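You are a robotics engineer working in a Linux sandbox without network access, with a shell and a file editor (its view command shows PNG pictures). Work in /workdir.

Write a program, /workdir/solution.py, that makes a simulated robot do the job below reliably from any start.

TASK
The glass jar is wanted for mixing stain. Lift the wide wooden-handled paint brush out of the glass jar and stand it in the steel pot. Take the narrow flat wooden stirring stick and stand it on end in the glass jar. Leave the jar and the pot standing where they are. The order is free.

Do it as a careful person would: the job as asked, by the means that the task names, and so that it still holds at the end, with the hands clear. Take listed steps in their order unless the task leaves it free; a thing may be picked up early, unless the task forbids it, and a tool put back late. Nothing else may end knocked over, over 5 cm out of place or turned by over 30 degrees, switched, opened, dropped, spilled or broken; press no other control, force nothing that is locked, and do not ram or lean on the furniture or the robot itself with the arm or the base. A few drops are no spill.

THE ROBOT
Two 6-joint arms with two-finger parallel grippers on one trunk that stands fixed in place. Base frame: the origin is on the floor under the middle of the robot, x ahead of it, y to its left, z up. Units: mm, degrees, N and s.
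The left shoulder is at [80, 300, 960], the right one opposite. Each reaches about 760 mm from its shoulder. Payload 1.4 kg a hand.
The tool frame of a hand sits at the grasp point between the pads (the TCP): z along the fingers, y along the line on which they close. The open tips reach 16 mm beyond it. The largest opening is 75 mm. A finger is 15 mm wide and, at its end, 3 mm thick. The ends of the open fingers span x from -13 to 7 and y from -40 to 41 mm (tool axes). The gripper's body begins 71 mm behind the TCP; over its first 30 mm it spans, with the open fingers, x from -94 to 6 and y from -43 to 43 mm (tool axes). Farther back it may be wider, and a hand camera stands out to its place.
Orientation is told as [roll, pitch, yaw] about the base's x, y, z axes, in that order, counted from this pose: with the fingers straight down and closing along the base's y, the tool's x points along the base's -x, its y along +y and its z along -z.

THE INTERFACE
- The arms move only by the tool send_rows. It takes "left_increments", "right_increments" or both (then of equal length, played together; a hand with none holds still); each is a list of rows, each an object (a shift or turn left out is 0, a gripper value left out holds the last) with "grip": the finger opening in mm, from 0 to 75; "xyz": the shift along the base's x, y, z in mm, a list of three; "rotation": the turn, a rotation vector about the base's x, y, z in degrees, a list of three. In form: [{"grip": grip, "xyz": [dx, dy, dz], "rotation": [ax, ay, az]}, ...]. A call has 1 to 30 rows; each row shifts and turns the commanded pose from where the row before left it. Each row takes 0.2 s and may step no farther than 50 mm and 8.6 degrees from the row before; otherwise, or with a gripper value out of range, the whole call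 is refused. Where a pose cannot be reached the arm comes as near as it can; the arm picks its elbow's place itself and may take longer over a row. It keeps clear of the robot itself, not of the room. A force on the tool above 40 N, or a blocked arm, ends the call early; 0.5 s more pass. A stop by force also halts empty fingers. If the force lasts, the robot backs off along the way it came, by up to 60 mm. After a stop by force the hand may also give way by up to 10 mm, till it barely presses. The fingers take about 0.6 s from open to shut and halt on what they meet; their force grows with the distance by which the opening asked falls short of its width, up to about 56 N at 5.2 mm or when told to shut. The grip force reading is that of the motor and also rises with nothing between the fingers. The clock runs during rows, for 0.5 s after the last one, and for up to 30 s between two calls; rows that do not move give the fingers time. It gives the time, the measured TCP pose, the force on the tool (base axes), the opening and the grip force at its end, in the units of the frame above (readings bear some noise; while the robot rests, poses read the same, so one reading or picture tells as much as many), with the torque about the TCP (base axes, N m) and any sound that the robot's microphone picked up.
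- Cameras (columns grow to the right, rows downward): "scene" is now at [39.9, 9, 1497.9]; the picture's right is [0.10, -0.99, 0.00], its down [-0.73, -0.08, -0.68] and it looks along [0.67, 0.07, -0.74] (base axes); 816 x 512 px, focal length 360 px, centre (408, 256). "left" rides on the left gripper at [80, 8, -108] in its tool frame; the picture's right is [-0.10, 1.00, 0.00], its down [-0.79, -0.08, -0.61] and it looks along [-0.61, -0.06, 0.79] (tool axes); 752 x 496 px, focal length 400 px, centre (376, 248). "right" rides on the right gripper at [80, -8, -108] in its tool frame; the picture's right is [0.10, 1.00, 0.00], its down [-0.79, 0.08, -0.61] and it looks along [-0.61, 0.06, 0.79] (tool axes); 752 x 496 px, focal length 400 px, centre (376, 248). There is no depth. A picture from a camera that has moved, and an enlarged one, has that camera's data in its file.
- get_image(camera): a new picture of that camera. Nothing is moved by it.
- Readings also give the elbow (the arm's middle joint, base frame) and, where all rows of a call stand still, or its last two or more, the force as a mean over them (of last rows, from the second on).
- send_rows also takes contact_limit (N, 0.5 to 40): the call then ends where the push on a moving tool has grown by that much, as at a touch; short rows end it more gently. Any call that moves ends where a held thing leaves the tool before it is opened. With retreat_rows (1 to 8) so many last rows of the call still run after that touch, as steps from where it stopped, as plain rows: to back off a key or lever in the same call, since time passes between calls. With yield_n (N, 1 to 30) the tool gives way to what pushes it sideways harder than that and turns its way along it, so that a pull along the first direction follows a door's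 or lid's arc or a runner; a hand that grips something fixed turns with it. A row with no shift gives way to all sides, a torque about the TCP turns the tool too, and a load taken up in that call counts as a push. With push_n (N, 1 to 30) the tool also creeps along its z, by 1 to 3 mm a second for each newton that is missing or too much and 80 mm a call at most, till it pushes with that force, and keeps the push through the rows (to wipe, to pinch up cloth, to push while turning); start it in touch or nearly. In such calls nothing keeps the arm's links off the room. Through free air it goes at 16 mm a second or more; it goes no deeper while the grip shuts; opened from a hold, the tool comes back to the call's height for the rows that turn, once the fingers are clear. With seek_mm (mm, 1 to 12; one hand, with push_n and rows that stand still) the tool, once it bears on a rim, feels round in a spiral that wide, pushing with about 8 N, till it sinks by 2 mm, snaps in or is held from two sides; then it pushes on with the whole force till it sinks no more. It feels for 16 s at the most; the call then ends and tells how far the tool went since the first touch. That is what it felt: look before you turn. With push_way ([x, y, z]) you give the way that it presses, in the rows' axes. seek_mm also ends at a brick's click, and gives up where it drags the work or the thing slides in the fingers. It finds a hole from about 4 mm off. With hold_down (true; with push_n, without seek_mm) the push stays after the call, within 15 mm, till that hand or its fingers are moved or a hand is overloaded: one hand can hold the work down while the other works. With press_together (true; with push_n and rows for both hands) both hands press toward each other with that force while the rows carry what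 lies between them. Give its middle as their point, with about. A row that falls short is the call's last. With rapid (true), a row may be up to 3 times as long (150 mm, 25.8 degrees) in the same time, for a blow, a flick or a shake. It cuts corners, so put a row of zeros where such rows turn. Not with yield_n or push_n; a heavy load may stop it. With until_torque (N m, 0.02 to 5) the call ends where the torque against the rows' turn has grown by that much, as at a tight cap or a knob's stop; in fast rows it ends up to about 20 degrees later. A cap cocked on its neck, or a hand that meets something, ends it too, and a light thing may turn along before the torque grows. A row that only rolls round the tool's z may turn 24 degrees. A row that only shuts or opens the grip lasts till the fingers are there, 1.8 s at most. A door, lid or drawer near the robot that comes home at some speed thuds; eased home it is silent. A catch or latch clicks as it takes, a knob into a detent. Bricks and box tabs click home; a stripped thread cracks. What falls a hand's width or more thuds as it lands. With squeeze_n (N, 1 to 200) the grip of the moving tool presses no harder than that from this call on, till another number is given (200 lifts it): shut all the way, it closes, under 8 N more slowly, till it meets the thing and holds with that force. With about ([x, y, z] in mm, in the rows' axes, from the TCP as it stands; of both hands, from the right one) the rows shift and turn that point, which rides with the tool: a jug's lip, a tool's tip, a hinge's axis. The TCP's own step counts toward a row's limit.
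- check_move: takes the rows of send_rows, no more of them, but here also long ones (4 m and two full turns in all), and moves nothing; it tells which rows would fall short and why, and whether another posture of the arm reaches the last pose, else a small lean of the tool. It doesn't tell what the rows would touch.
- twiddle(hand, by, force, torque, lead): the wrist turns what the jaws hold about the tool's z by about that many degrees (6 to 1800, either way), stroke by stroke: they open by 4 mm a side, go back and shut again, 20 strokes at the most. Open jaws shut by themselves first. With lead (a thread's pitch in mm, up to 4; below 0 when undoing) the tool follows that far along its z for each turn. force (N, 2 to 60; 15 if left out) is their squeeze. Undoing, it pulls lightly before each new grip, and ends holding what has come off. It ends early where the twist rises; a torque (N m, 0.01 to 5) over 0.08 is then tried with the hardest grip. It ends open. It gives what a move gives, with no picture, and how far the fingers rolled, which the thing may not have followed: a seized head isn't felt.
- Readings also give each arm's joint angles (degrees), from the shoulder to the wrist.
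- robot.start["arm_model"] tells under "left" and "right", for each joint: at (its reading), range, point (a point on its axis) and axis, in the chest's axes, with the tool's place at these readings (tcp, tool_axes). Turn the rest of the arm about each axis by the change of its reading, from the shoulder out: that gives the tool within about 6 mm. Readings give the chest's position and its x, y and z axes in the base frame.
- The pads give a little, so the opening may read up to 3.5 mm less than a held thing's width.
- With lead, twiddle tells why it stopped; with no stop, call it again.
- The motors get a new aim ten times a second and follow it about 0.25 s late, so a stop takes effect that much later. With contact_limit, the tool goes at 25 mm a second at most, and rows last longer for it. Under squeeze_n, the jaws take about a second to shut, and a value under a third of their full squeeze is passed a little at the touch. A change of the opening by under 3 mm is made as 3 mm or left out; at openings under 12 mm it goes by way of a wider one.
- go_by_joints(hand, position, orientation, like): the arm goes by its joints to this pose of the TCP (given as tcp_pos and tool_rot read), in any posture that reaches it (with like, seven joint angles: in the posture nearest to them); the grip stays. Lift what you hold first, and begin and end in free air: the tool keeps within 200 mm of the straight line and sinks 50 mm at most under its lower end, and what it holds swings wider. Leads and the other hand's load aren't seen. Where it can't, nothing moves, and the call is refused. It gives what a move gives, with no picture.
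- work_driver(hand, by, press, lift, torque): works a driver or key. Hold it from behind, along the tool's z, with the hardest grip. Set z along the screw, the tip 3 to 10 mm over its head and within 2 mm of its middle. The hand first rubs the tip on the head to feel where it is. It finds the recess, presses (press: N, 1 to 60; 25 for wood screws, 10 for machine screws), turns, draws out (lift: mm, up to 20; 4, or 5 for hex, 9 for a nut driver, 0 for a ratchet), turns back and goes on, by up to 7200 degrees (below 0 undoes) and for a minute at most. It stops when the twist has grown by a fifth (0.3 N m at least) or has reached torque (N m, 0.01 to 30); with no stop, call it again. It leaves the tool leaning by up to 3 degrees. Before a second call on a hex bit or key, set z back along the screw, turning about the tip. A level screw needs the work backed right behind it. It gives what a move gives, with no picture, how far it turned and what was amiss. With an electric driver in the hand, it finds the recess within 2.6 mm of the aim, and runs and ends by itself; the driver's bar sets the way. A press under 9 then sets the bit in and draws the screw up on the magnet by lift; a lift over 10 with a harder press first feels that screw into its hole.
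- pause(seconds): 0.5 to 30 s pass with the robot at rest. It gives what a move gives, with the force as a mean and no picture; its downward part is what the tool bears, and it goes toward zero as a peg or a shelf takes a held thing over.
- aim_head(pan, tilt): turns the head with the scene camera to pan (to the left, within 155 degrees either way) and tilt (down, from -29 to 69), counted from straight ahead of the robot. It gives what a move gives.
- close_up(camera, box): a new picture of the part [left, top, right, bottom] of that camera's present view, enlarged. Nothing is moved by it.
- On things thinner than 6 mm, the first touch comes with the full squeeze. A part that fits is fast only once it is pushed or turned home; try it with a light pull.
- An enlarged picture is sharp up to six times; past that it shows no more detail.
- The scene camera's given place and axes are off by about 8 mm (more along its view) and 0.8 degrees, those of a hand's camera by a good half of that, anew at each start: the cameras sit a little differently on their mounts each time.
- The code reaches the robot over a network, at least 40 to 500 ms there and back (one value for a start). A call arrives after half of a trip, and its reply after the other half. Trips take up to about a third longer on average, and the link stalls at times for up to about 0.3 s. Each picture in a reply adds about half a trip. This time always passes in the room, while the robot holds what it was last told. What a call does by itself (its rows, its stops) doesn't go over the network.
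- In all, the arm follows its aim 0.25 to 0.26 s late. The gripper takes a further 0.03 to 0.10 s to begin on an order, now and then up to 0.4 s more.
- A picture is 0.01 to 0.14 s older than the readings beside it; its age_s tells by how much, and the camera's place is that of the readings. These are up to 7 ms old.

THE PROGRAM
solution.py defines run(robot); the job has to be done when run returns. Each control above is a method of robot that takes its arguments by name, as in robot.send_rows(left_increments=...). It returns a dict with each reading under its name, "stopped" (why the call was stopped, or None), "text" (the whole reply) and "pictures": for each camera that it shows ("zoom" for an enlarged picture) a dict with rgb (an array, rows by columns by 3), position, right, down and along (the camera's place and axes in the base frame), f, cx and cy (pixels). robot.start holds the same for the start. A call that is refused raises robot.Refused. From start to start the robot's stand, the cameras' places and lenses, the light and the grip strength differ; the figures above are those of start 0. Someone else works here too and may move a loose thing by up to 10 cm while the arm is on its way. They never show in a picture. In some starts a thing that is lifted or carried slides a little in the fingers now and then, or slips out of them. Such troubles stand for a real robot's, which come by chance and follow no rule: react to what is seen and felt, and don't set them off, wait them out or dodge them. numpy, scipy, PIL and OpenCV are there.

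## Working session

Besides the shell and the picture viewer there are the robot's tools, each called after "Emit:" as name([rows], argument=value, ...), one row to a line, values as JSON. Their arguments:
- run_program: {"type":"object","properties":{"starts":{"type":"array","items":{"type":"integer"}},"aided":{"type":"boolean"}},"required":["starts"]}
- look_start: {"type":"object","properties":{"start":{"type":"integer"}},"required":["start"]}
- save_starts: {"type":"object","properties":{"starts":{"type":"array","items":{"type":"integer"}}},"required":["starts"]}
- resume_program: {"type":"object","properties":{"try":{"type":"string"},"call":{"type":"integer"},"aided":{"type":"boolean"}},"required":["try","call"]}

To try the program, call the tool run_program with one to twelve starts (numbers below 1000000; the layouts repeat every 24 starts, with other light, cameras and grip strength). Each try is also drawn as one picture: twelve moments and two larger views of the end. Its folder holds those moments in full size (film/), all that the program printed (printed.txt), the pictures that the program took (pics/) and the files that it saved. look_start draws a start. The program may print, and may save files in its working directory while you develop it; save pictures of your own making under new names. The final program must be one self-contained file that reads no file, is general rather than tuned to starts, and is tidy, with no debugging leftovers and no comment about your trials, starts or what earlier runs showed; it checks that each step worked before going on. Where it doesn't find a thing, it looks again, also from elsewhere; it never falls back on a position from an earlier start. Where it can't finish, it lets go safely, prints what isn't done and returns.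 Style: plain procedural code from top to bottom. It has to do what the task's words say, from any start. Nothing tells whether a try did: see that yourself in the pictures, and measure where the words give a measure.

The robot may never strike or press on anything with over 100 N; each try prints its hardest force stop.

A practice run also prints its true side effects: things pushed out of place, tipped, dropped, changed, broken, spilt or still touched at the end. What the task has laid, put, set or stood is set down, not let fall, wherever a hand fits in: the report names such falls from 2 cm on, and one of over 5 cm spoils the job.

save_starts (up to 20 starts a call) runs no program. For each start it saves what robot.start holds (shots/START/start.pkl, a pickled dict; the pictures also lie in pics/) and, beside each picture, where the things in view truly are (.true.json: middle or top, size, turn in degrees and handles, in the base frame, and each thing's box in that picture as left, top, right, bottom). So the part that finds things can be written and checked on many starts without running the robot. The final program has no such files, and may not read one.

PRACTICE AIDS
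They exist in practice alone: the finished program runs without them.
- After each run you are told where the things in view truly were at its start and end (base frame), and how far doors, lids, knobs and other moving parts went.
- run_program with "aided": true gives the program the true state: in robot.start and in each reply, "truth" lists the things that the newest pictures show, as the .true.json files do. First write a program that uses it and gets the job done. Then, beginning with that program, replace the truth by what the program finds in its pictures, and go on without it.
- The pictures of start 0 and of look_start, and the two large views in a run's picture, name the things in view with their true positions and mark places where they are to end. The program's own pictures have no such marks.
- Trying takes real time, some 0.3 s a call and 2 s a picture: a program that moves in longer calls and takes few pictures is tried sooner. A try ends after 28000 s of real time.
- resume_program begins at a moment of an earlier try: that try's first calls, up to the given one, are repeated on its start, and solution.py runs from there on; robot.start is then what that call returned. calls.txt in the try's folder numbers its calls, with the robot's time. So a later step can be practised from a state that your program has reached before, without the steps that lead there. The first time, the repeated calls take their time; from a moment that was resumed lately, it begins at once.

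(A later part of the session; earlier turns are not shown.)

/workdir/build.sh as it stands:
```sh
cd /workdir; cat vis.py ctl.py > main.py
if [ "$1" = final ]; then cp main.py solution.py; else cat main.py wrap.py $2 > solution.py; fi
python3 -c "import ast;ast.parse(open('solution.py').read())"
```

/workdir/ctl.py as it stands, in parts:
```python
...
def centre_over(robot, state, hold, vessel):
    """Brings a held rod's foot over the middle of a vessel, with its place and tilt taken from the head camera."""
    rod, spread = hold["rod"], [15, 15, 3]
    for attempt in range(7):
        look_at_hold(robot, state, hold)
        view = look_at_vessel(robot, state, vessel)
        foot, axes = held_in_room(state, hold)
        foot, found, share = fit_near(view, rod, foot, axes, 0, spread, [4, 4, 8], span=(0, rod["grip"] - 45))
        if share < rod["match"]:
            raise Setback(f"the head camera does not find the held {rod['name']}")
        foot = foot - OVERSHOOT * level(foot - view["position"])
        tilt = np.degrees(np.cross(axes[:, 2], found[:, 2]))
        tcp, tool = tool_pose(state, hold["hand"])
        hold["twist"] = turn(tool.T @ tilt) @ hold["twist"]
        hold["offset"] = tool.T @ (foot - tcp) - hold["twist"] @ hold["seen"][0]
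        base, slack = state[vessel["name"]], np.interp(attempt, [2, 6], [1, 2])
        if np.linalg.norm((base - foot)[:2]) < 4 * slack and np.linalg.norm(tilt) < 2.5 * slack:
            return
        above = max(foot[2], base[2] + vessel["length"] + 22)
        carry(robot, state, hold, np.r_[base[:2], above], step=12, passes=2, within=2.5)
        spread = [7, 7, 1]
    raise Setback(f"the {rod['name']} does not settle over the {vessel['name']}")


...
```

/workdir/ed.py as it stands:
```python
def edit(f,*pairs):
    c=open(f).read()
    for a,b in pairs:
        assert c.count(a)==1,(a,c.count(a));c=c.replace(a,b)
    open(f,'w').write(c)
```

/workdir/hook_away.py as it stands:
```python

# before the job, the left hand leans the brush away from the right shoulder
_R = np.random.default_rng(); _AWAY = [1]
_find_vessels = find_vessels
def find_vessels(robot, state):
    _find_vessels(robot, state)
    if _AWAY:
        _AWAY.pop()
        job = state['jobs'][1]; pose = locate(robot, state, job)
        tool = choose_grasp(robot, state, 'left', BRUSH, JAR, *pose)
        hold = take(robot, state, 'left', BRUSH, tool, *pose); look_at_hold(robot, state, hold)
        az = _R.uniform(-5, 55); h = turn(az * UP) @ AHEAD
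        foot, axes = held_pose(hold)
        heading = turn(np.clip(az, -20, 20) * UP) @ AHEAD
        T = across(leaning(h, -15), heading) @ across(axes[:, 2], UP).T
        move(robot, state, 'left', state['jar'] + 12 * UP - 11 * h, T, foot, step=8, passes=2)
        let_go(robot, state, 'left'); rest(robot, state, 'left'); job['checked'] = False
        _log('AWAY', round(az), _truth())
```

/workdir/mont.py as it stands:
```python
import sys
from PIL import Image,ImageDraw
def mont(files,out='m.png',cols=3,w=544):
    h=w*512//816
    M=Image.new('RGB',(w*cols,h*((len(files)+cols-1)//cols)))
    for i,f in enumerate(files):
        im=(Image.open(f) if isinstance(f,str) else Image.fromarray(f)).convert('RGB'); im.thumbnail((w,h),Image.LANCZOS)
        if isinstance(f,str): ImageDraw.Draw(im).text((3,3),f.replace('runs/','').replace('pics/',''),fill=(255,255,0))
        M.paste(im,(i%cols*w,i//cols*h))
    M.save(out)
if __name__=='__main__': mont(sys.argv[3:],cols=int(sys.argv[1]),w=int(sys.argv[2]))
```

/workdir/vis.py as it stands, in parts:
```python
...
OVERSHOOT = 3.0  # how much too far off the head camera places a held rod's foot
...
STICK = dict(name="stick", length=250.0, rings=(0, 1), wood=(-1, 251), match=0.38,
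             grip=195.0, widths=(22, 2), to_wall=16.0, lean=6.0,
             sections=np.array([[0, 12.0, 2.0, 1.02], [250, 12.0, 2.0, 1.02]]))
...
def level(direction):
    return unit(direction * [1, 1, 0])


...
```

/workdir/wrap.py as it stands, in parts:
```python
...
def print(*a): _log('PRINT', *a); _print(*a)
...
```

```bash
cd /workdir; python3 - <<'E'
import glob,re
for d in sorted(glob.glob('runs/033_start*')):
    L=open(d+'/log.txt').read().split('\n');print(d)
    n=0;last=None
    for l in L:
        if 'centre_over>fit_near' in l: n+=1
        if l.startswith(('HOVER','LOWERED')):
            k=l.split()[1]
            t=re.search(k+r' \[.*?f\d+',l.split('|')[1])[0]
            print('  ',n,re.sub(r'est |-base','',l.split('|')[0]),t);n=0
        if l.startswith('AWAY'): print(l[:50])
        if l.startswith('#'):
            v=re.findall(r'\[\d+, -?\d+\]',l)
            if last and v!=last and max(abs(a-b) for p,q in zip(v,last) for a,b in zip(eval(p),eval(q)))>1: print('      moved',l.split()[0],l.split()[2][-40:],v); last=v
            last=last or v
        if 'REACH' in l or 'STOP' in l: print(l[:60],l[-90:])
E
```

```text
runs/033_start0
AWAY 27  brush [672, 84, 957] y-76 t14 f853 stick 
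   2 HOVER stick foot [2, -3, 164] mid [-16, 9, 287]  stick [635, -67, 1136] y-120 t11 f1013
   0 LOWERED stick -1  stick [629, -66, 978] y-120 t8 f854
   2 HOVER brush foot [0, -1, 156] mid [-8, 4, 261]  brush [653, -75, 1103] y-113 t5 f997
   0 LOWERED brush 8  brush [662, -80, 959] y-113 t1 f854
   2 HOVER stick foot [-2, 1, 162] mid [-12, -6, 286]  stick [647, 78, 1123] y-57 t9 f999
   0 LOWERED stick 11  stick [634, 70, 978] y-56 t10 f854
runs/033_start2
AWAY 41  brush [619, 144, 956] y-55 t17 f853 stick
   2 HOVER stick foot [-1, -1, 164] mid [2, -2, 289]  stick [594, -36, 1135] y-119 t5 f1009
      moved #78 advance>stand>put>lower>lower>carry ['[600, 130]', '[598, -30]']
      moved #80 advance>stand>put>lower>lower ['[600, 130]', '[596, -29]']
   0 LOWERED stick 3  stick [568, -18, 979] y-118 t12 f855
      moved #89 advance>stand>put>let_go>let_go>set_grip ['[600, 130]', '[600, -30]']
      moved #129 advance>fetch>lift_clear>carry ['[601, 131]', '[598, -30]']
   2 HOVER brush foot [-1, -1, 169] mid [-1, -1, 274]  brush [584, -36, 1132] y-121 t2 f1026
   0 LOWERED brush -8  brush [586, -34, 960] y-120 t3 f854
   2 HOVER stick foot [0, 0, 161] mid [-15, -12, 284]  stick [583, 113, 1144] y-143 t9 f1019
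      moved #189 advance>stand>put>lower>lower>carry ['[598, 129]', '[597, -31]']
      moved #196 advance>stand>put>lower>lower ['[596, 128]', '[597, -31]']
   0 LOWERED stick -9  stick [576, 109, 980] y-143 t6 f854
      moved #206 advance>stand>put>let_go>let_go>set_grip ['[598, 129]', '[597, -31]']
runs/033_start4
AWAY 52  brush [668, 94, 957] y-46 t16 f853 stick 
   3 HOVER stick foot [1, 1, 161] mid [-8, 8, 286]  stick [632, -71, 1135] y-121 t10 f1012
      moved #76 advance>stand>put>lower>lower>carry ['[650, 80]', '[647, -79]']
      moved #77 advance>stand>put>lower>lower>carry ['[650, 80]', '[645, -79]']
      moved #85 advance>stand>put>lower>lower ['[650, 80]', '[644, -77]']
   0 LOWERED stick 0  stick [617, -64, 979] y-122 t11 f855
      moved #88 advance>stand>put>let_go>let_go>set_grip ['[650, 80]', '[649, -78]']
      moved #109 advance>fetch>take>set_grip ['[652, 79]', '[649, -78]']
   2 HOVER brush foot [-1, -3, 168] mid [-11, 5, 273]  brush [652, -76, 1113] y-35 t6 f1007
      moved #155 advance>stand>put>lower>lower ['[652, 79]', '[651, -79]']
      moved #156 advance>stand>put>lower>lower ['[652, 79]', '[653, -80]']
   0 LOWERED brush 10  brush [664, -80, 959] y-35 t1 f854
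   3 HOVER stick foot [-1, 0, 152] mid [-3, -5, 277]  stick [629, 73, 1124] y-59 t12 f1001
      moved #189 advance>stand>put>lower>lower>carry ['[649, 78]', '[653, -81]']
      moved #190 advance>stand>put>lower>lower>carry ['[645, 77]', '[653, -81]']
   0 LOWERED stick 1  stick [610, 58, 978] y-60 t16 f856
      moved #198 advance>stand>put>let_go>let_go>set_grip ['[652, 79]', '[653, -81]']
runs/033_start6
AWAY 32  brush [618, 142, 955] y-59 t19 f853 stick
   3 HOVER stick foot [0, 0, 157] mid [2, 0, 282]  stick [598, -29, 1128] y-117 t5 f1003
      moved #84 advance>stand>put>lower>lower ['[600, 130]', '[598, -30]']
      moved #89 advance>stand>put>lower>lower ['[600, 130]', '[597, -28]']
   0 LOWERED stick 1  stick [573, -15, 977] y-117 t12 f854
   2 HOVER brush foot [-1, -3, 159] mid [1, -3, 264]  brush [599, -31, 1114] y-120 t1 f1009
   0 LOWERED brush -1  brush [602, -28, 959] y-120 t0 f854
   1 HOVER stick foot [0, 0, 162] mid [-9, -8, 287]  stick [593, 124, 1132] y-141 t8 f1006
      moved #191 advance>stand>put>lower>lower ['[598, 129]', '[598, -29]']
      moved #194 advance>stand>put>lower>lower ['[600, 130]', '[598, -29]']
   0 LOWERED stick 5  stick [582, 117, 979] y-141 t9 f854
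```

```bash
cd /workdir && python3 - <<'E'
import glob,re,numpy as np
for d in sorted(glob.glob('runs/033_start*')):
    L=open(d+'/log.txt').read().split('\n');print(d);F=[];pre=None
    for i,l in enumerate(L):
        m=re.search(r'centre_over>fit_near\S* (\[.*\]) ([\d.]+)',l)
        if l.startswith('#'): cur=l
        if m: F.append((eval(m[1])[3:5],m[2],re.search(r'stick .*? t(\d+)',cur)[1]))
        if l.startswith('HOVER'):
            if 'HOVER stick' in l: print('  ',F)
            F=[]
E
```

```text
runs/033_start0
   [([-1.7, 1.6], '0.97', '10'), ([0.3, 2.2], '0.98', '11')]
   [([-0.8, 2.8], '0.96', '7'), ([-1.5, 0.9], '0.84', '9')]
runs/033_start2
   [([-0.2, 1.7], '0.98', '4'), ([0.1, 1.4], '0.90', '5')]
   [([3.8, 0.5], '0.90', '11'), ([-0.2, -0.4], '0.89', '9')]
runs/033_start4
   [([1.0, 3.0], '0.95', '10'), ([1.3, 2.0], '0.90', '10'), ([1.1, 1.6], '0.91', '10')]
   [([-3.0, 2.5], '0.79', '13'), ([-1.0, 2.0], '0.74', '12'), ([-0.3, 1.7], '0.75', '12')]
runs/033_start6
   [([-1.3, 2.2], '0.97', '2'), ([0.2, 2.7], '0.97', '2'), ([0.2, 1.2], '0.93', '5')]
   [([-0.3, 0.6], '0.84', '8')]
```

```bash
cd /workdir && python3 - <<'E'
from ed import edit
edit('ctl.py',
('''    """Brings a held rod's foot over the middle of a vessel, with its place and tilt taken from the head camera."""
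''','''    """Brings a held rod's foot over the middle of a vessel, with its place and tilt taken from the head camera.

    The plain stick shows only its sideways tilt.
    """
'''),
('''        foot = foot - OVERSHOOT * level(foot - view["position"])
        tilt = np.degrees(np.cross(axes[:, 2], found[:, 2]))
''','''        sight = level(foot - view["position"])
        foot, tilt = foot - OVERSHOOT * sight, np.degrees(np.cross(axes[:, 2], found[:, 2]))
        if rod is STICK:
            tilt = (tilt @ sight) * sight
'''))
E
sh build.sh dev hook_away.py; cat > t13.py <<'E'
import glob,re,sys
for d in sorted(glob.glob('runs/%s_start*'%sys.argv[1])):
    L=open(d+'/log.txt').read().split('\n');o=[];n=0;worst=0;first=None
    for l in L:
        if 'centre_over>fit_near' in l: n+=1
        if l.startswith(('HOVER','LOWERED')):
            k=l.split()[1];t=re.search(k+r' \[.*? t(\d+)',l.split('|')[1])[1]
            o.append(f"{k[0]}{n}x t{t}" if l[0]=='H' else f"-> t{t} h{l.split()[2]};");n=0
        if l.startswith('AWAY'): o.append(l[:7]+' '+re.search(r't\d+',l)[0])
        if l.startswith('#'):
            v=[eval(x) for x in re.findall(r'\[\d+, -?\d+\]',l)];first=first or v
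            if len(v)==2 and len(first)==2: worst=max(worst,*(((a[0]-b[0])**2+(a[1]-b[1])**2)**.5 for a,b in zip(v,first)))
            last=l
        if 'REACH' in l or 'STOP' in l: o.append('\n     '+l[:60]+' '+l[-70:]+'\n')
    print(d[9:],*o,'end',re.findall(r' t(\d+) ',last),'worst shift',round(worst))
E
```

```text
(no output)
```

Emit:
run_program(starts=[4,10,12,41,3,52], aided=true)

```text
start 4: the program ran to its end; ended at 276 s after 198 calls; force stops 0; side effects: none; picture: runs/034_start4/film.png
truly, at the start (base frame, mm): stain brush middle [650.0, 80.0, 959.0], turned -90.0 degrees; stick pot middle [650.0, -80.0, 915.0], turned -90.0 degrees; stir stick middle [625.0, -80.0, 975.0], turned -90.0 degrees; brush jar middle [650.0, 80.0, 905.0], turned -90.0 degrees; toe kick block middle [785.0, 240.0, 869.0], turned -90.0 degrees; drawer liner panel middle [810.0, -340.0, 856.0], turned -90.0 degrees; staple gun middle [830.0, -200.0, 894.0], turned -82.0 degrees; wall cleat middle [775.0, 530.0, 869.0], turned -88.0 degrees
truly, at the end (base frame, mm): stain brush middle [655.0, -84.0, 959.0], turned -125.0 degrees; stick pot middle [650.0, -80.0, 915.0], turned -90.0 degrees; stir stick middle [624.0, 63.0, 977.0], turned -60.0 degrees; brush jar middle [650.0, 80.0, 905.0], turned -90.0 degrees; toe kick block middle [785.0, 240.0, 869.0], turned -90.0 degrees
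truly, parts that move: staple gun lever turns from 0 (shut) to 19 (open) degrees: -0 at the start, -0 to -0 on the way, -0 at the end; nail slides from 0 (shut) to 14 (open) mm: 0 at the start, 0 to 0 on the way, 0 at the end
Done: the brush stands in the pot and the stick in the jar.

start 10: the program ran to its end; ended at 273 s after 197 calls; force stops 0; side effects: none; picture: runs/034_start10/film.png
truly, at the start (base frame, mm): stain brush middle [600.0, 130.0, 959.0], turned -90.0 degrees; stick pot middle [600.0, -30.0, 915.0], turned -90.0 degrees; stir stick middle [575.0, -30.0, 975.0], turned -90.0 degrees; brush jar middle [600.0, 130.0, 905.0], turned -90.0 degrees; toe kick block middle [735.0, 290.0, 869.0], turned -90.0 degrees; drawer liner panel middle [760.0, -290.0, 856.0], turned -90.0 degrees; staple gun middle [780.0, -150.0, 894.0], turned -82.0 degrees; staple gun lever middle [779.0, -150.0, 967.0], turned to -0.0 degrees (shut 0.0, open 19.0); wall cleat middle [725.0, 580.0, 869.0], turned -88.0 degrees
truly, at the end (base frame, mm): stain brush middle [597.0, -28.0, 959.0], turned -122.0 degrees; stick pot middle [600.0, -30.0, 915.0], turned -90.0 degrees; stir stick middle [620.0, 143.0, 976.0], turned -144.0 degrees; brush jar middle [600.0, 130.0, 905.0], turned -90.0 degrees; nail middle [745.0, 240.0, 898.0], slid to 0.0 (shut 0.0, open 14.0); toe kick block middle [735.0, 290.0, 869.0], turned -90.0 degrees; staple gun lever middle [779.0, -150.0, 967.0], turned to -0.0 degrees (shut 0.0, open 19.0); drawer liner panel middle [760.0, -290.0, 856.0], turned -90.0 degrees; staple gun middle [780.0, -150.0, 894.0], turned -82.0 degrees
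truly, parts that move: staple gun lever turns from 0 (shut) to 19 (open) degrees: -0 at the start, -0 to -0 on the way, -0 at the end; nail slides from 0 (shut) to 14 (open) mm: 0 at the start, 0 to 0 on the way, 0 at the end
Done: the brush stands in the pot and the stick in the jar.

start 12: the program ran to its end; ended at 370 s after 213 calls; force stops 0; side effects: none; picture: runs/034_start12/film.png
truly, at the start (base frame, mm): stain brush middle [650.0, 80.0, 959.0], turned -90.0 degrees; stick pot middle [650.0, -80.0, 915.0], turned -90.0 degrees; stir stick middle [625.0, -80.0, 975.0], turned -90.0 degrees; brush jar middle [650.0, 80.0, 905.0], turned -90.0 degrees; toe kick block middle [785.0, 240.0, 869.0], turned -90.0 degrees; drawer liner panel middle [810.0, -340.0, 856.0], turned -90.0 degrees; staple gun middle [830.0, -200.0, 894.0], turned -82.0 degrees; wall cleat middle [775.0, 530.0, 869.0], turned -88.0 degrees
truly, at the end (base frame, mm): stain brush middle [638.0, -81.0, 959.0], turned -126.0 degrees; stick pot middle [645.0, -81.0, 915.0], turned -91.0 degrees; stir stick middle [637.0, 60.0, 979.0], turned -149.0 degrees; brush jar middle [650.0, 80.0, 905.0], turned -90.0 degrees
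truly, parts that move: staple gun lever turns from 0 (shut) to 19 (open) degrees: -0 at the start, -0 to -0 on the way, -0 at the end; nail slides from 0 (shut) to 14 (open) mm: 0 at the start, 0 to 0 on the way, 0 at the end; spray adhesive button slides from 0 (shut) to 3 (open) mm: -0 at the start, -0 to -0 on the way, -0 at the end
Done: the brush stands in the pot and the stick in the jar.

start 41: the program ran to its end; ended at 198 s after 145 calls; force stops 0; side effects: none; picture: runs/034_start41/film.png
truly, at the start (base frame, mm): stain brush middle [550.0, 80.0, 959.0], turned -90.0 degrees; stick pot middle [550.0, -80.0, 915.0], turned -90.0 degrees; stir stick middle [525.0, -80.0, 975.0], turned -90.0 degrees; brush jar middle [550.0, 80.0, 905.0], turned -90.0 degrees; toe kick block middle [685.0, 240.0, 869.0], turned -90.0 degrees; drawer liner panel middle [710.0, -340.0, 856.0], turned -90.0 degrees; staple gun middle [730.0, -200.0, 894.0], turned -82.0 degrees; staple gun lever middle [729.0, -200.0, 967.0], turned to -0.0 degrees (shut 0.0, open 19.0); wall cleat middle [675.0, 530.0, 869.0], turned -88.0 degrees; screw middle [683.0, 530.0, 900.0], slid to 0.0 (shut 0.0, open 16.0); felted display panel middle [710.0, -40.0, 859.0], turned -92.0 degrees; shelf pin rail middle [810.0, 230.0, 859.0], turned -87.0 degrees
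truly, at the end (base frame, mm): stain brush middle [536.0, -83.0, 959.0], turned -68.0 degrees; stick pot middle [549.0, -79.0, 915.0], turned -89.0 degrees; stir stick middle [524.0, 94.0, 979.0], turned -114.0 degrees; brush jar middle [550.0, 81.0, 905.0], turned -88.0 degrees; toe kick block middle [685.0, 240.0, 869.0], turned -90.0 degrees; nail middle [695.0, 190.0, 898.0], slid to 0.0 (shut 0.0, open 14.0); staple gun lever middle [729.0, -200.0, 967.0], turned to -0.0 degrees (shut 0.0, open 19.0); staple gun middle [730.0, -200.0, 894.0], turned -82.0 degrees; drawer liner panel middle [710.0, -340.0, 856.0], turned -90.0 degrees; wall cleat middle [675.0, 530.0, 869.0], turned -88.0 degrees
truly, parts that move: staple gun lever turns from 0 (shut) to 19 (open) degrees: -0 at the start, -0 to -0 on the way, -0 at the end; screw slides from 0 (shut) to 16 (open) mm: 0 at the start, 0 to 0 on the way, 0 at the end; nail slides from 0 (shut) to 14 (open) mm: 0 at the start, 0 to 0 on the way, 0 at the end
Done: the brush stands in the pot and the stick in the jar.

start 3: the program ran to its end; ended at 338 s after 203 calls; force stops 0; side effects: none; picture: runs/034_start3/film.png
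truly, at the start (base frame, mm): stain brush middle [600.0, 80.0, 959.0], turned -90.0 degrees; stick pot middle [600.0, -80.0, 915.0], turned -90.0 degrees; stir stick middle [575.0, -80.0, 975.0], turned -90.0 degrees; brush jar middle [600.0, 80.0, 905.0], turned -90.0 degrees; toe kick block middle [735.0, 240.0, 869.0], turned -90.0 degrees; drawer liner panel middle [760.0, -340.0, 856.0], turned -90.0 degrees; staple gun middle [780.0, -200.0, 894.0], turned -82.0 degrees; wall cleat middle [725.0, 530.0, 869.0], turned -88.0 degrees; staple gun lever middle [779.0, -200.0, 967.0], turned to -0.0 degrees (shut 0.0, open 19.0); felted display panel middle [760.0, -40.0, 859.0], turned -92.0 degrees
truly, at the end (base frame, mm): stain brush middle [609.0, -83.0, 959.0], turned -124.0 degrees; stick pot middle [600.0, -80.0, 915.0], turned -90.0 degrees; stir stick middle [585.0, 64.0, 980.0], turned -145.0 degrees; brush jar middle [600.0, 80.0, 905.0], turned -90.0 degrees; toe kick block middle [735.0, 240.0, 869.0], turned -90.0 degrees; nail middle [745.0, 190.0, 898.0], slid to 0.0 (shut 0.0, open 14.0); staple gun lever middle [779.0, -200.0, 967.0], turned to -0.0 degrees (shut 0.0, open 19.0); staple gun middle [780.0, -200.0, 894.0], turned -82.0 degrees; drawer liner panel middle [760.0, -340.0, 856.0], turned -90.0 degrees; wall cleat middle [725.0, 530.0, 869.0], turned -88.0 degrees
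truly, parts that move: staple gun lever turns from 0 (shut) to 19 (open) degrees: -0 at the start, -0 to -0 on the way, -0 at the end; nail slides from 0 (shut) to 14 (open) mm: 0 at the start, 0 to 0 on the way, 0 at the end; spray adhesive button slides from 0 (shut) to 3 (open) mm: -0 at the start, -0 to -0 on the way, -0 at the end
Done: the brush stands in the pot and the stick in the jar.

start 52: the program ran to its end; ended at 335 s after 198 calls; force stops 0; side effects: none; picture: runs/034_start52/film.png
truly, at the start (base frame, mm): stain brush middle [650.0, 80.0, 959.0], turned -90.0 degrees; stick pot middle [650.0, -80.0, 915.0], turned -90.0 degrees; stir stick middle [625.0, -80.0, 975.0], turned -90.0 degrees; brush jar middle [650.0, 80.0, 905.0], turned -90.0 degrees; toe kick block middle [785.0, 240.0, 869.0], turned -90.0 degrees; drawer liner panel middle [810.0, -340.0, 856.0], turned -90.0 degrees; staple gun middle [830.0, -200.0, 894.0], turned -82.0 degrees; wall cleat middle [775.0, 530.0, 869.0], turned -88.0 degrees
truly, at the end (base frame, mm): stain brush middle [656.0, -80.0, 959.0], turned -36.0 degrees; stick pot middle [650.0, -80.0, 915.0], turned -90.0 degrees; stir stick middle [671.0, 89.0, 976.0], turned -142.0 degrees; brush jar middle [649.0, 79.0, 905.0], turned -90.0 degrees; toe kick block middle [785.0, 240.0, 869.0], turned -90.0 degrees
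truly, parts that move: staple gun lever turns from 0 (shut) to 19 (open) degrees: -0 at the start, -0 to -0 on the way, -0 at the end; nail slides from 0 (shut) to 14 (open) mm: 0 at the start, 0 to 0 on the way, 0 at the end
Done: the brush stands in the pot and the stick in the jar.
```

```bash
cd /workdir; python3 t13.py 034; sh build.sh final; cp solution.py final_v5.py; python3 -m pyflakes solution.py 2>&1 | head; awk 'length>120' solution.py | wc -l; wc -l solution.py
```

```text
start10 AWAY 10 t17 s2x t2 -> t8 h-1; b2x t1 -> t1 h-7; s2x t9 -> t7 h2; end ['0', '20'] worst shift 2
start12 AWAY 1  t15 s2x t13 -> t10 h-5; b2x t8 -> t2 h-9; s3x t11 -> t7 h10; end ['0', '11'] worst shift 8
start3 AWAY 40 t15 s2x t4 -> t5 h0; b2x t1 -> t1 h4; s3x t6 -> t6 h3; end ['0', '7'] worst shift 0
start4 AWAY 6  t16 s2x t11 -> t4 h-3; b1x t6 -> t0 h0; s3x t10 -> t9 h0; end ['0', '10'] worst shift 0
start41 AWAY 22 t20 b2x t1 -> t1 h-11; s3x t1 -> t5 h-5; end ['0', '5'] worst shift 1
start52 AWAY 53 t15 s2x t11 -> t4 h2; b2x t4 -> t1 h3; s2x t11 -> t6 h-2; end ['0', '19'] worst shift 5
python3.13: No module named pyflakes
0
923 solution.py
```

Emit:
run_program(starts=[200,201,202,203,204,205,206,207,208,209,210,211])

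```text
start 200: the program ran to its end; ended at 189 s after 131 calls; force stops 0; side effects: none; picture: runs/035_start200/film.png
truly, at the start (base frame, mm): stain brush middle [650.0, 80.0, 959.0], turned -90.0 degrees; stick pot middle [650.0, -80.0, 915.0], turned -90.0 degrees; stir stick middle [625.0, -80.0, 975.0], turned -90.0 degrees; brush jar middle [650.0, 80.0, 905.0], turned -90.0 degrees; toe kick block middle [785.0, 240.0, 869.0], turned -90.0 degrees; drawer liner panel middle [810.0, -340.0, 856.0], turned -90.0 degrees; staple gun middle [830.0, -200.0, 894.0], turned -82.0 degrees; wall cleat middle [775.0, 530.0, 869.0], turned -88.0 degrees
truly, at the end (base frame, mm): stain brush middle [644.0, -82.0, 959.0], turned -85.0 degrees; stick pot middle [650.0, -80.0, 915.0], turned -90.0 degrees; stir stick middle [622.0, 91.0, 978.0], turned -110.0 degrees; brush jar middle [650.0, 80.0, 905.0], turned -90.0 degrees
truly, parts that move: staple gun lever turns from 0 (shut) to 19 (open) degrees: -0 at the start, -0 to -0 on the way, -0 at the end; nail slides from 0 (shut) to 14 (open) mm: 0 at the start, 0 to 0 on the way, 0 at the end
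Done: the brush stands in the pot and the stick in the jar.

start 201: the program ran to its end; ended at 175 s after 119 calls; force stops 0; side effects: none; picture: runs/035_start201/film.png
truly, at the start (base frame, mm): stain brush middle [550.0, 80.0, 959.0], turned -90.0 degrees; stick pot middle [550.0, -80.0, 915.0], turned -90.0 degrees; stir stick middle [525.0, -80.0, 975.0], turned -90.0 degrees; brush jar middle [550.0, 80.0, 905.0], turned -90.0 degrees; toe kick block middle [685.0, 240.0, 869.0], turned -90.0 degrees; drawer liner panel middle [710.0, -340.0, 856.0], turned -90.0 degrees; staple gun middle [730.0, -200.0, 894.0], turned -82.0 degrees; staple gun lever middle [729.0, -200.0, 967.0], turned to -0.0 degrees (shut 0.0, open 19.0); wall cleat middle [675.0, 530.0, 869.0], turned -88.0 degrees; felted display panel middle [710.0, -40.0, 859.0], turned -92.0 degrees; shelf pin rail middle [810.0, 230.0, 859.0], turned -87.0 degrees
truly, at the end (base frame, mm): stain brush middle [552.0, -85.0, 959.0], turned -64.0 degrees; stick pot middle [550.0, -80.0, 915.0], turned -90.0 degrees; stir stick middle [523.0, 89.0, 979.0], turned -110.0 degrees; brush jar middle [550.0, 80.0, 905.0], turned -90.0 degrees; toe kick block middle [685.0, 240.0, 869.0], turned -90.0 degrees; staple gun lever middle [729.0, -200.0, 967.0], turned to -0.0 degrees (shut 0.0, open 19.0); staple gun middle [730.0, -200.0, 894.0], turned -82.0 degrees; drawer liner panel middle [710.0, -340.0, 856.0], turned -90.0 degrees; wall cleat middle [675.0, 530.0, 869.0], turned -88.0 degrees
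truly, parts that move: staple gun lever turns from 0 (shut) to 19 (open) degrees: -0 at the start, -0 to -0 on the way, -0 at the end; nail slides from 0 (shut) to 14 (open) mm: 0 at the start, 0 to 0 on the way, 0 at the end
Done: the brush stands in the pot and the stick in the jar.

start 202: the program ran to its end; ended at 160 s after 117 calls; force stops 0; side effects: none; picture: runs/035_start202/film.png
truly, at the start (base frame, mm): stain brush middle [600.0, 130.0, 959.0], turned -90.0 degrees; stick pot middle [600.0, -30.0, 915.0], turned -90.0 degrees; stir stick middle [575.0, -30.0, 975.0], turned -90.0 degrees; brush jar middle [600.0, 130.0, 905.0], turned -90.0 degrees; toe kick block middle [735.0, 290.0, 869.0], turned -90.0 degrees; drawer liner panel middle [760.0, -290.0, 856.0], turned -90.0 degrees; staple gun middle [780.0, -150.0, 894.0], turned -82.0 degrees; staple gun lever middle [779.0, -150.0, 967.0], turned to -0.0 degrees (shut 0.0, open 19.0); wall cleat middle [725.0, 580.0, 869.0], turned -88.0 degrees
truly, at the end (base frame, mm): stain brush middle [597.0, -30.0, 959.0], turned -76.0 degrees; stick pot middle [600.0, -30.0, 915.0], turned -90.0 degrees; stir stick middle [572.0, 137.0, 978.0], turned -106.0 degrees; brush jar middle [600.0, 130.0, 905.0], turned -90.0 degrees; nail middle [745.0, 240.0, 898.0], slid to 0.0 (shut 0.0, open 14.0); toe kick block middle [735.0, 290.0, 869.0], turned -90.0 degrees; drawer liner panel middle [760.0, -290.0, 856.0], turned -90.0 degrees; staple gun lever middle [779.0, -150.0, 967.0], turned to -0.0 degrees (shut 0.0, open 19.0); staple gun middle [780.0, -150.0, 894.0], turned -82.0 degrees
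truly, parts that move: staple gun lever turns from 0 (shut) to 19 (open) degrees: -0 at the start, -0 to -0 on the way, -0 at the end; nail slides from 0 (shut) to 14 (open) mm: 0 at the start, 0 to 0 on the way, 0 at the end
Done: the brush stands in the pot and the stick in the jar.

start 203: the program ran to its end; ended at 171 s after 116 calls; force stops 0; side effects: none; picture: runs/035_start203/film.png
truly, at the start (base frame, mm): stain brush middle [600.0, 80.0, 959.0], turned -90.0 degrees; stick pot middle [600.0, -80.0, 915.0], turned -90.0 degrees; stir stick middle [575.0, -80.0, 975.0], turned -90.0 degrees; brush jar middle [600.0, 80.0, 905.0], turned -90.0 degrees; toe kick block middle [735.0, 240.0, 869.0], turned -90.0 degrees; drawer liner panel middle [760.0, -340.0, 856.0], turned -90.0 degrees; staple gun middle [780.0, -200.0, 894.0], turned -82.0 degrees; wall cleat middle [725.0, 530.0, 869.0], turned -88.0 degrees; staple gun lever middle [779.0, -200.0, 967.0], turned to -0.0 degrees (shut 0.0, open 19.0); felted display panel middle [760.0, -40.0, 859.0], turned -92.0 degrees
truly, at the end (base frame, mm): stain brush middle [594.0, -81.0, 959.0], turned -71.0 degrees; stick pot middle [600.0, -80.0, 915.0], turned -90.0 degrees; stir stick middle [573.0, 90.0, 979.0], turned -110.0 degrees; brush jar middle [600.0, 80.0, 905.0], turned -90.0 degrees; toe kick block middle [735.0, 240.0, 869.0], turned -90.0 degrees; nail middle [745.0, 190.0, 898.0], slid to 0.0 (shut 0.0, open 14.0); staple gun lever middle [779.0, -200.0, 967.0], turned to -0.0 degrees (shut 0.0, open 19.0); staple gun middle [780.0, -200.0, 894.0], turned -82.0 degrees; drawer liner panel middle [760.0, -340.0, 856.0], turned -90.0 degrees
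truly, parts that move: staple gun lever turns from 0 (shut) to 19 (open) degrees: -0 at the start, -0 to -0 on the way, -0 at the end; nail slides from 0 (shut) to 14 (open) mm: 0 at the start, 0 to 0 on the way, 0 at the end
Done: the brush stands in the pot and the stick in the jar.

start 204: the program ran to its end; ended at 228 s after 126 calls; force stops 0; side effects: none; picture: runs/035_start204/film.png
truly, at the start (base frame, mm): stain brush middle [650.0, 80.0, 959.0], turned -90.0 degrees; stick pot middle [650.0, -80.0, 915.0], turned -90.0 degrees; stir stick middle [625.0, -80.0, 975.0], turned -90.0 degrees; brush jar middle [650.0, 80.0, 905.0], turned -90.0 degrees; toe kick block middle [785.0, 240.0, 869.0], turned -90.0 degrees; drawer liner panel middle [810.0, -340.0, 856.0], turned -90.0 degrees; staple gun middle [830.0, -200.0, 894.0], turned -82.0 degrees; wall cleat middle [775.0, 530.0, 869.0], turned -88.0 degrees
truly, at the end (base frame, mm): stain brush middle [648.0, -79.0, 959.0], turned -81.0 degrees; stick pot middle [650.0, -80.0, 915.0], turned -90.0 degrees; stir stick middle [622.0, 93.0, 977.0], turned -112.0 degrees; brush jar middle [650.0, 81.0, 905.0], turned -88.0 degrees; staple gun lever middle [829.0, -200.0, 967.0], turned to -0.0 degrees (shut 0.0, open 19.0)
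truly, parts that move: staple gun lever turns from 0 (shut) to 19 (open) degrees: -0 at the start, -0 to -0 on the way, -0 at the end; nail slides from 0 (shut) to 14 (open) mm: 0 at the start, 0 to 0 on the way, 0 at the end
Done: the brush stands in the pot and the stick in the jar.

start 205: the program ran to its end; ended at 235 s after 143 calls; force stops 0; side effects: none; picture: runs/035_start205/film.png
truly, at the start (base frame, mm): stain brush middle [550.0, 80.0, 959.0], turned -90.0 degrees; stick pot middle [550.0, -80.0, 915.0], turned -90.0 degrees; stir stick middle [525.0, -80.0, 975.0], turned -90.0 degrees; brush jar middle [550.0, 80.0, 905.0], turned -90.0 degrees; toe kick block middle [685.0, 240.0, 869.0], turned -90.0 degrees; drawer liner panel middle [710.0, -340.0, 856.0], turned -90.0 degrees; staple gun middle [730.0, -200.0, 894.0], turned -82.0 degrees; staple gun lever middle [729.0, -200.0, 967.0], turned to -0.0 degrees (shut 0.0, open 19.0); wall cleat middle [675.0, 530.0, 869.0], turned -88.0 degrees; felted display panel middle [710.0, -40.0, 859.0], turned -92.0 degrees; shelf pin rail middle [810.0, 230.0, 859.0], turned -87.0 degrees
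truly, at the end (base frame, mm): stain brush middle [532.0, -86.0, 958.0], turned -68.0 degrees; stick pot middle [550.0, -80.0, 915.0], turned -90.0 degrees; stir stick middle [524.0, 90.0, 979.0], turned -112.0 degrees; brush jar middle [550.0, 80.0, 905.0], turned -90.0 degrees; toe kick block middle [685.0, 240.0, 869.0], turned -90.0 degrees; nail middle [695.0, 190.0, 898.0], slid to 0.0 (shut 0.0, open 14.0); staple gun lever middle [729.0, -200.0, 967.0], turned to -0.0 degrees (shut 0.0, open 19.0); staple gun middle [730.0, -200.0, 894.0], turned -82.0 degrees; drawer liner panel middle [710.0, -340.0, 856.0], turned -90.0 degrees; wall cleat middle [675.0, 530.0, 869.0], turned -88.0 degrees
truly, parts that move: staple gun lever turns from 0 (shut) to 19 (open) degrees: -0 at the start, -0 to -0 on the way, -0 at the end; nail slides from 0 (shut) to 14 (open) mm: 0 at the start, 0 to 0 on the way, 0 at the end
Setback: stopped in row 13 (right hand): the held thing left the tool; the commanded pose is now the measured one
Done: the brush stands in the pot and the stick in the jar.

start 206: the program ran to its end; ended at 168 s after 116 calls; force stops 0; side effects: none; picture: runs/035_start206/film.png
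truly, at the start (base frame, mm): stain brush middle [600.0, 130.0, 959.0], turned -90.0 degrees; stick pot middle [600.0, -30.0, 915.0], turned -90.0 degrees; stir stick middle [575.0, -30.0, 975.0], turned -90.0 degrees; brush jar middle [600.0, 130.0, 905.0], turned -90.0 degrees; toe kick block middle [735.0, 290.0, 869.0], turned -90.0 degrees; drawer liner panel middle [760.0, -290.0, 856.0], turned -90.0 degrees; staple gun middle [780.0, -150.0, 894.0], turned -82.0 degrees; staple gun lever middle [779.0, -150.0, 967.0], turned to -0.0 degrees (shut 0.0, open 19.0); wall cleat middle [725.0, 580.0, 869.0], turned -88.0 degrees
truly, at the end (base frame, mm): stain brush middle [595.0, -31.0, 959.0], turned -76.0 degrees; stick pot middle [600.0, -30.0, 915.0], turned -90.0 degrees; stir stick middle [572.0, 141.0, 978.0], turned -108.0 degrees; brush jar middle [600.0, 131.0, 905.0], turned -88.0 degrees; nail middle [745.0, 240.0, 898.0], slid to 0.0 (shut 0.0, open 14.0); toe kick block middle [735.0, 290.0, 869.0], turned -90.0 degrees; drawer liner panel middle [760.0, -290.0, 856.0], turned -90.0 degrees; staple gun lever middle [779.0, -150.0, 967.0], turned to -0.0 degrees (shut 0.0, open 19.0); staple gun middle [780.0, -150.0, 894.0], turned -82.0 degrees
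truly, parts that move: staple gun lever turns from 0 (shut) to 19 (open) degrees: -0 at the start, -0 to -0 on the way, -0 at the end; nail slides from 0 (shut) to 14 (open) mm: 0 at the start, 0 to 0 on the way, 0 at the end
Done: the brush stands in the pot and the stick in the jar.

start 207: the program ran to its end; ended at 159 s after 117 calls; force stops 0; side effects: none; picture: runs/035_start207/film.png
truly, at the start (base frame, mm): stain brush middle [600.0, 80.0, 959.0], turned -90.0 degrees; stick pot middle [600.0, -80.0, 915.0], turned -90.0 degrees; stir stick middle [575.0, -80.0, 975.0], turned -90.0 degrees; brush jar middle [600.0, 80.0, 905.0], turned -90.0 degrees; toe kick block middle [735.0, 240.0, 869.0], turned -90.0 degrees; drawer liner panel middle [760.0, -340.0, 856.0], turned -90.0 degrees; staple gun middle [780.0, -200.0, 894.0], turned -82.0 degrees; wall cleat middle [725.0, 530.0, 869.0], turned -88.0 degrees; staple gun lever middle [779.0, -200.0, 967.0], turned to -0.0 degrees (shut 0.0, open 19.0); felted display panel middle [760.0, -40.0, 859.0], turned -92.0 degrees
truly, at the end (base frame, mm): stain brush middle [603.0, -82.0, 959.0], turned -73.0 degrees; stick pot middle [600.0, -80.0, 915.0], turned -90.0 degrees; stir stick middle [573.0, 88.0, 979.0], turned -109.0 degrees; brush jar middle [600.0, 80.0, 905.0], turned -90.0 degrees; toe kick block middle [735.0, 240.0, 869.0], turned -90.0 degrees; staple gun lever middle [779.0, -200.0, 967.0], turned to -0.0 degrees (shut 0.0, open 19.0); staple gun middle [780.0, -200.0, 894.0], turned -82.0 degrees; drawer liner panel middle [760.0, -340.0, 856.0], turned -90.0 degrees; wall cleat middle [725.0, 530.0, 869.0], turned -88.0 degrees
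truly, parts that move: staple gun lever turns from 0 (shut) to 19 (open) degrees: -0 at the start, -0 to -0 on the way, -0 at the end; nail slides from 0 (shut) to 14 (open) mm: 0 at the start, 0 to 0 on the way, 0 at the end; spray adhesive button slides from 0 (shut) to 3 (open) mm: -0 at the start, -0 to -0 on the way, -0 at the end
Done: the brush stands in the pot and the stick in the jar.

start 208: the program ran to its end; ended at 159 s after 120 calls; force stops 0; side effects: none; picture: runs/035_start208/film.png
truly, at the start (base frame, mm): stain brush middle [650.0, 80.0, 959.0], turned -90.0 degrees; stick pot middle [650.0, -80.0, 915.0], turned -90.0 degrees; stir stick middle [625.0, -80.0, 975.0], turned -90.0 degrees; brush jar middle [650.0, 80.0, 905.0], turned -90.0 degrees; toe kick block middle [785.0, 240.0, 869.0], turned -90.0 degrees; drawer liner panel middle [810.0, -340.0, 856.0], turned -90.0 degrees; staple gun middle [830.0, -200.0, 894.0], turned -82.0 degrees; wall cleat middle [775.0, 530.0, 869.0], turned -88.0 degrees
truly, at the end (base frame, mm): stain brush middle [631.0, -84.0, 959.0], turned -80.0 degrees; stick pot middle [650.0, -80.0, 915.0], turned -90.0 degrees; stir stick middle [621.0, 88.0, 978.0], turned -106.0 degrees; brush jar middle [650.0, 80.0, 905.0], turned -90.0 degrees
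truly, parts that move: staple gun lever turns from 0 (shut) to 19 (open) degrees: -0 at the start, -0 to -0 on the way, -0 at the end; nail slides from 0 (shut) to 14 (open) mm: 0 at the start, 0 to 0 on the way, 0 at the end
Done: the brush stands in the pot and the stick in the jar.

start 209: the program ran to its end; ended at 162 s after 125 calls; force stops 0; side effects: none; picture: runs/035_start209/film.png
truly, at the start (base frame, mm): stain brush middle [550.0, 80.0, 959.0], turned -90.0 degrees; stick pot middle [550.0, -80.0, 915.0], turned -90.0 degrees; stir stick middle [525.0, -80.0, 975.0], turned -90.0 degrees; brush jar middle [550.0, 80.0, 905.0], turned -90.0 degrees; toe kick block middle [685.0, 240.0, 869.0], turned -90.0 degrees; drawer liner panel middle [710.0, -340.0, 856.0], turned -90.0 degrees; staple gun middle [730.0, -200.0, 894.0], turned -82.0 degrees; staple gun lever middle [729.0, -200.0, 967.0], turned to -0.0 degrees (shut 0.0, open 19.0); wall cleat middle [675.0, 530.0, 869.0], turned -88.0 degrees; felted display panel middle [710.0, -40.0, 859.0], turned -92.0 degrees; shelf pin rail middle [810.0, 230.0, 859.0], turned -87.0 degrees
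truly, at the end (base frame, mm): stain brush middle [548.0, -82.0, 959.0], turned -70.0 degrees; stick pot middle [550.0, -80.0, 915.0], turned -90.0 degrees; stir stick middle [523.0, 92.0, 978.0], turned -112.0 degrees; brush jar middle [550.0, 80.0, 905.0], turned -90.0 degrees; toe kick block middle [685.0, 240.0, 869.0], turned -90.0 degrees; staple gun lever middle [729.0, -200.0, 967.0], turned to -0.0 degrees (shut 0.0, open 19.0); staple gun middle [730.0, -200.0, 894.0], turned -82.0 degrees; drawer liner panel middle [710.0, -340.0, 856.0], turned -90.0 degrees; wall cleat middle [675.0, 530.0, 869.0], turned -88.0 degrees
truly, parts that move: staple gun lever turns from 0 (shut) to 19 (open) degrees: -0 at the start, -0 to -0 on the way, -0 at the end; nail slides from 0 (shut) to 14 (open) mm: 0 at the start, 0 to 0 on the way, 0 at the end
Done: the brush stands in the pot and the stick in the jar.

start 210: the program ran to its end; ended at 180 s after 124 calls; force stops 0; side effects: none; picture: runs/035_start210/film.png
truly, at the start (base frame, mm): stain brush middle [600.0, 130.0, 959.0], turned -90.0 degrees; stick pot middle [600.0, -30.0, 915.0], turned -90.0 degrees; stir stick middle [575.0, -30.0, 975.0], turned -90.0 degrees; brush jar middle [600.0, 130.0, 905.0], turned -90.0 degrees; toe kick block middle [735.0, 290.0, 869.0], turned -90.0 degrees; drawer liner panel middle [760.0, -290.0, 856.0], turned -90.0 degrees; staple gun middle [780.0, -150.0, 894.0], turned -82.0 degrees; staple gun lever middle [779.0, -150.0, 967.0], turned to -0.0 degrees (shut 0.0, open 19.0); wall cleat middle [725.0, 580.0, 869.0], turned -88.0 degrees
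truly, at the end (base frame, mm): stain brush middle [597.0, -32.0, 959.0], turned -73.0 degrees; stick pot middle [600.0, -30.0, 915.0], turned -90.0 degrees; stir stick middle [573.0, 143.0, 978.0], turned -106.0 degrees; brush jar middle [600.0, 133.0, 905.0], turned -84.0 degrees; nail middle [745.0, 240.0, 898.0], slid to 0.0 (shut 0.0, open 14.0); drawer liner panel middle [760.0, -290.0, 856.0], turned -90.0 degrees; toe kick block middle [735.0, 290.0, 869.0], turned -90.0 degrees; staple gun lever middle [779.0, -150.0, 967.0], turned to -0.0 degrees (shut 0.0, open 19.0); staple gun middle [780.0, -150.0, 894.0], turned -82.0 degrees
truly, parts that move: staple gun lever turns from 0 (shut) to 19 (open) degrees: -0 at the start, -0 to -0 on the way, -0 at the end; nail slides from 0 (shut) to 14 (open) mm: 0 at the start, 0 to 0 on the way, 0 at the end
Done: the brush stands in the pot and the stick in the jar.

start 211: the program ran to its end; ended at 204 s after 133 calls; force stops 0; side effects: none; picture: runs/035_start211/film.png
truly, at the start (base frame, mm): stain brush middle [600.0, 80.0, 959.0], turned -90.0 degrees; stick pot middle [600.0, -80.0, 915.0], turned -90.0 degrees; stir stick middle [575.0, -80.0, 975.0], turned -90.0 degrees; brush jar middle [600.0, 80.0, 905.0], turned -90.0 degrees; toe kick block middle [735.0, 240.0, 869.0], turned -90.0 degrees; drawer liner panel middle [760.0, -340.0, 856.0], turned -90.0 degrees; staple gun middle [780.0, -200.0, 894.0], turned -82.0 degrees; wall cleat middle [725.0, 530.0, 869.0], turned -88.0 degrees; staple gun lever middle [779.0, -200.0, 967.0], turned to -0.0 degrees (shut 0.0, open 19.0); felted display panel middle [760.0, -40.0, 859.0], turned -92.0 degrees
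truly, at the end (base frame, mm): stain brush middle [600.0, -79.0, 959.0], turned -69.0 degrees; stick pot middle [600.0, -80.0, 915.0], turned -90.0 degrees; stir stick middle [571.0, 89.0, 978.0], turned -109.0 degrees; brush jar middle [599.0, 80.0, 905.0], turned -91.0 degrees; toe kick block middle [735.0, 240.0, 869.0], turned -90.0 degrees; staple gun lever middle [779.0, -200.0, 967.0], turned to -0.0 degrees (shut 0.0, open 19.0); staple gun middle [780.0, -200.0, 894.0], turned -82.0 degrees; drawer liner panel middle [760.0, -340.0, 856.0], turned -90.0 degrees
truly, parts that move: staple gun lever turns from 0 (shut) to 19 (open) degrees: -0 at the start, -0 to -0 on the way, -0 at the end; nail slides from 0 (shut) to 14 (open) mm: 0 at the start, 0 to 0 on the way, 0 at the end
Done: the brush stands in the pot and the stick in the jar.
```

```bash
cd /workdir && cmp solution.py final_v5.py && echo same && python3 ends.py 035 end && ls -la m.png && cat ends.py
```

```text
same
-rw-r--r-- 1 agent agent 2171379 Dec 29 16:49 m.png
import glob,sys,numpy as np
from PIL import Image
import cv2
from mont import mont
ims=[]
for d in sorted(glob.glob('runs/%s_start*'%sys.argv[1])):
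    if sys.argv[2]=='end':
        f=[p for p in sorted(glob.glob(d+'/pics/*zoom*.png'))][-1]
    else:
        f=[p for p in sorted(glob.glob(d+'/pics/*right.png'))][-1]
    im=np.array(Image.open(f).convert('RGB'));cv2.putText(im,d[9:],(5,28),0,1,(255,255,0),2);ims.append(im)
mont(ims,cols=4,w=450)
```

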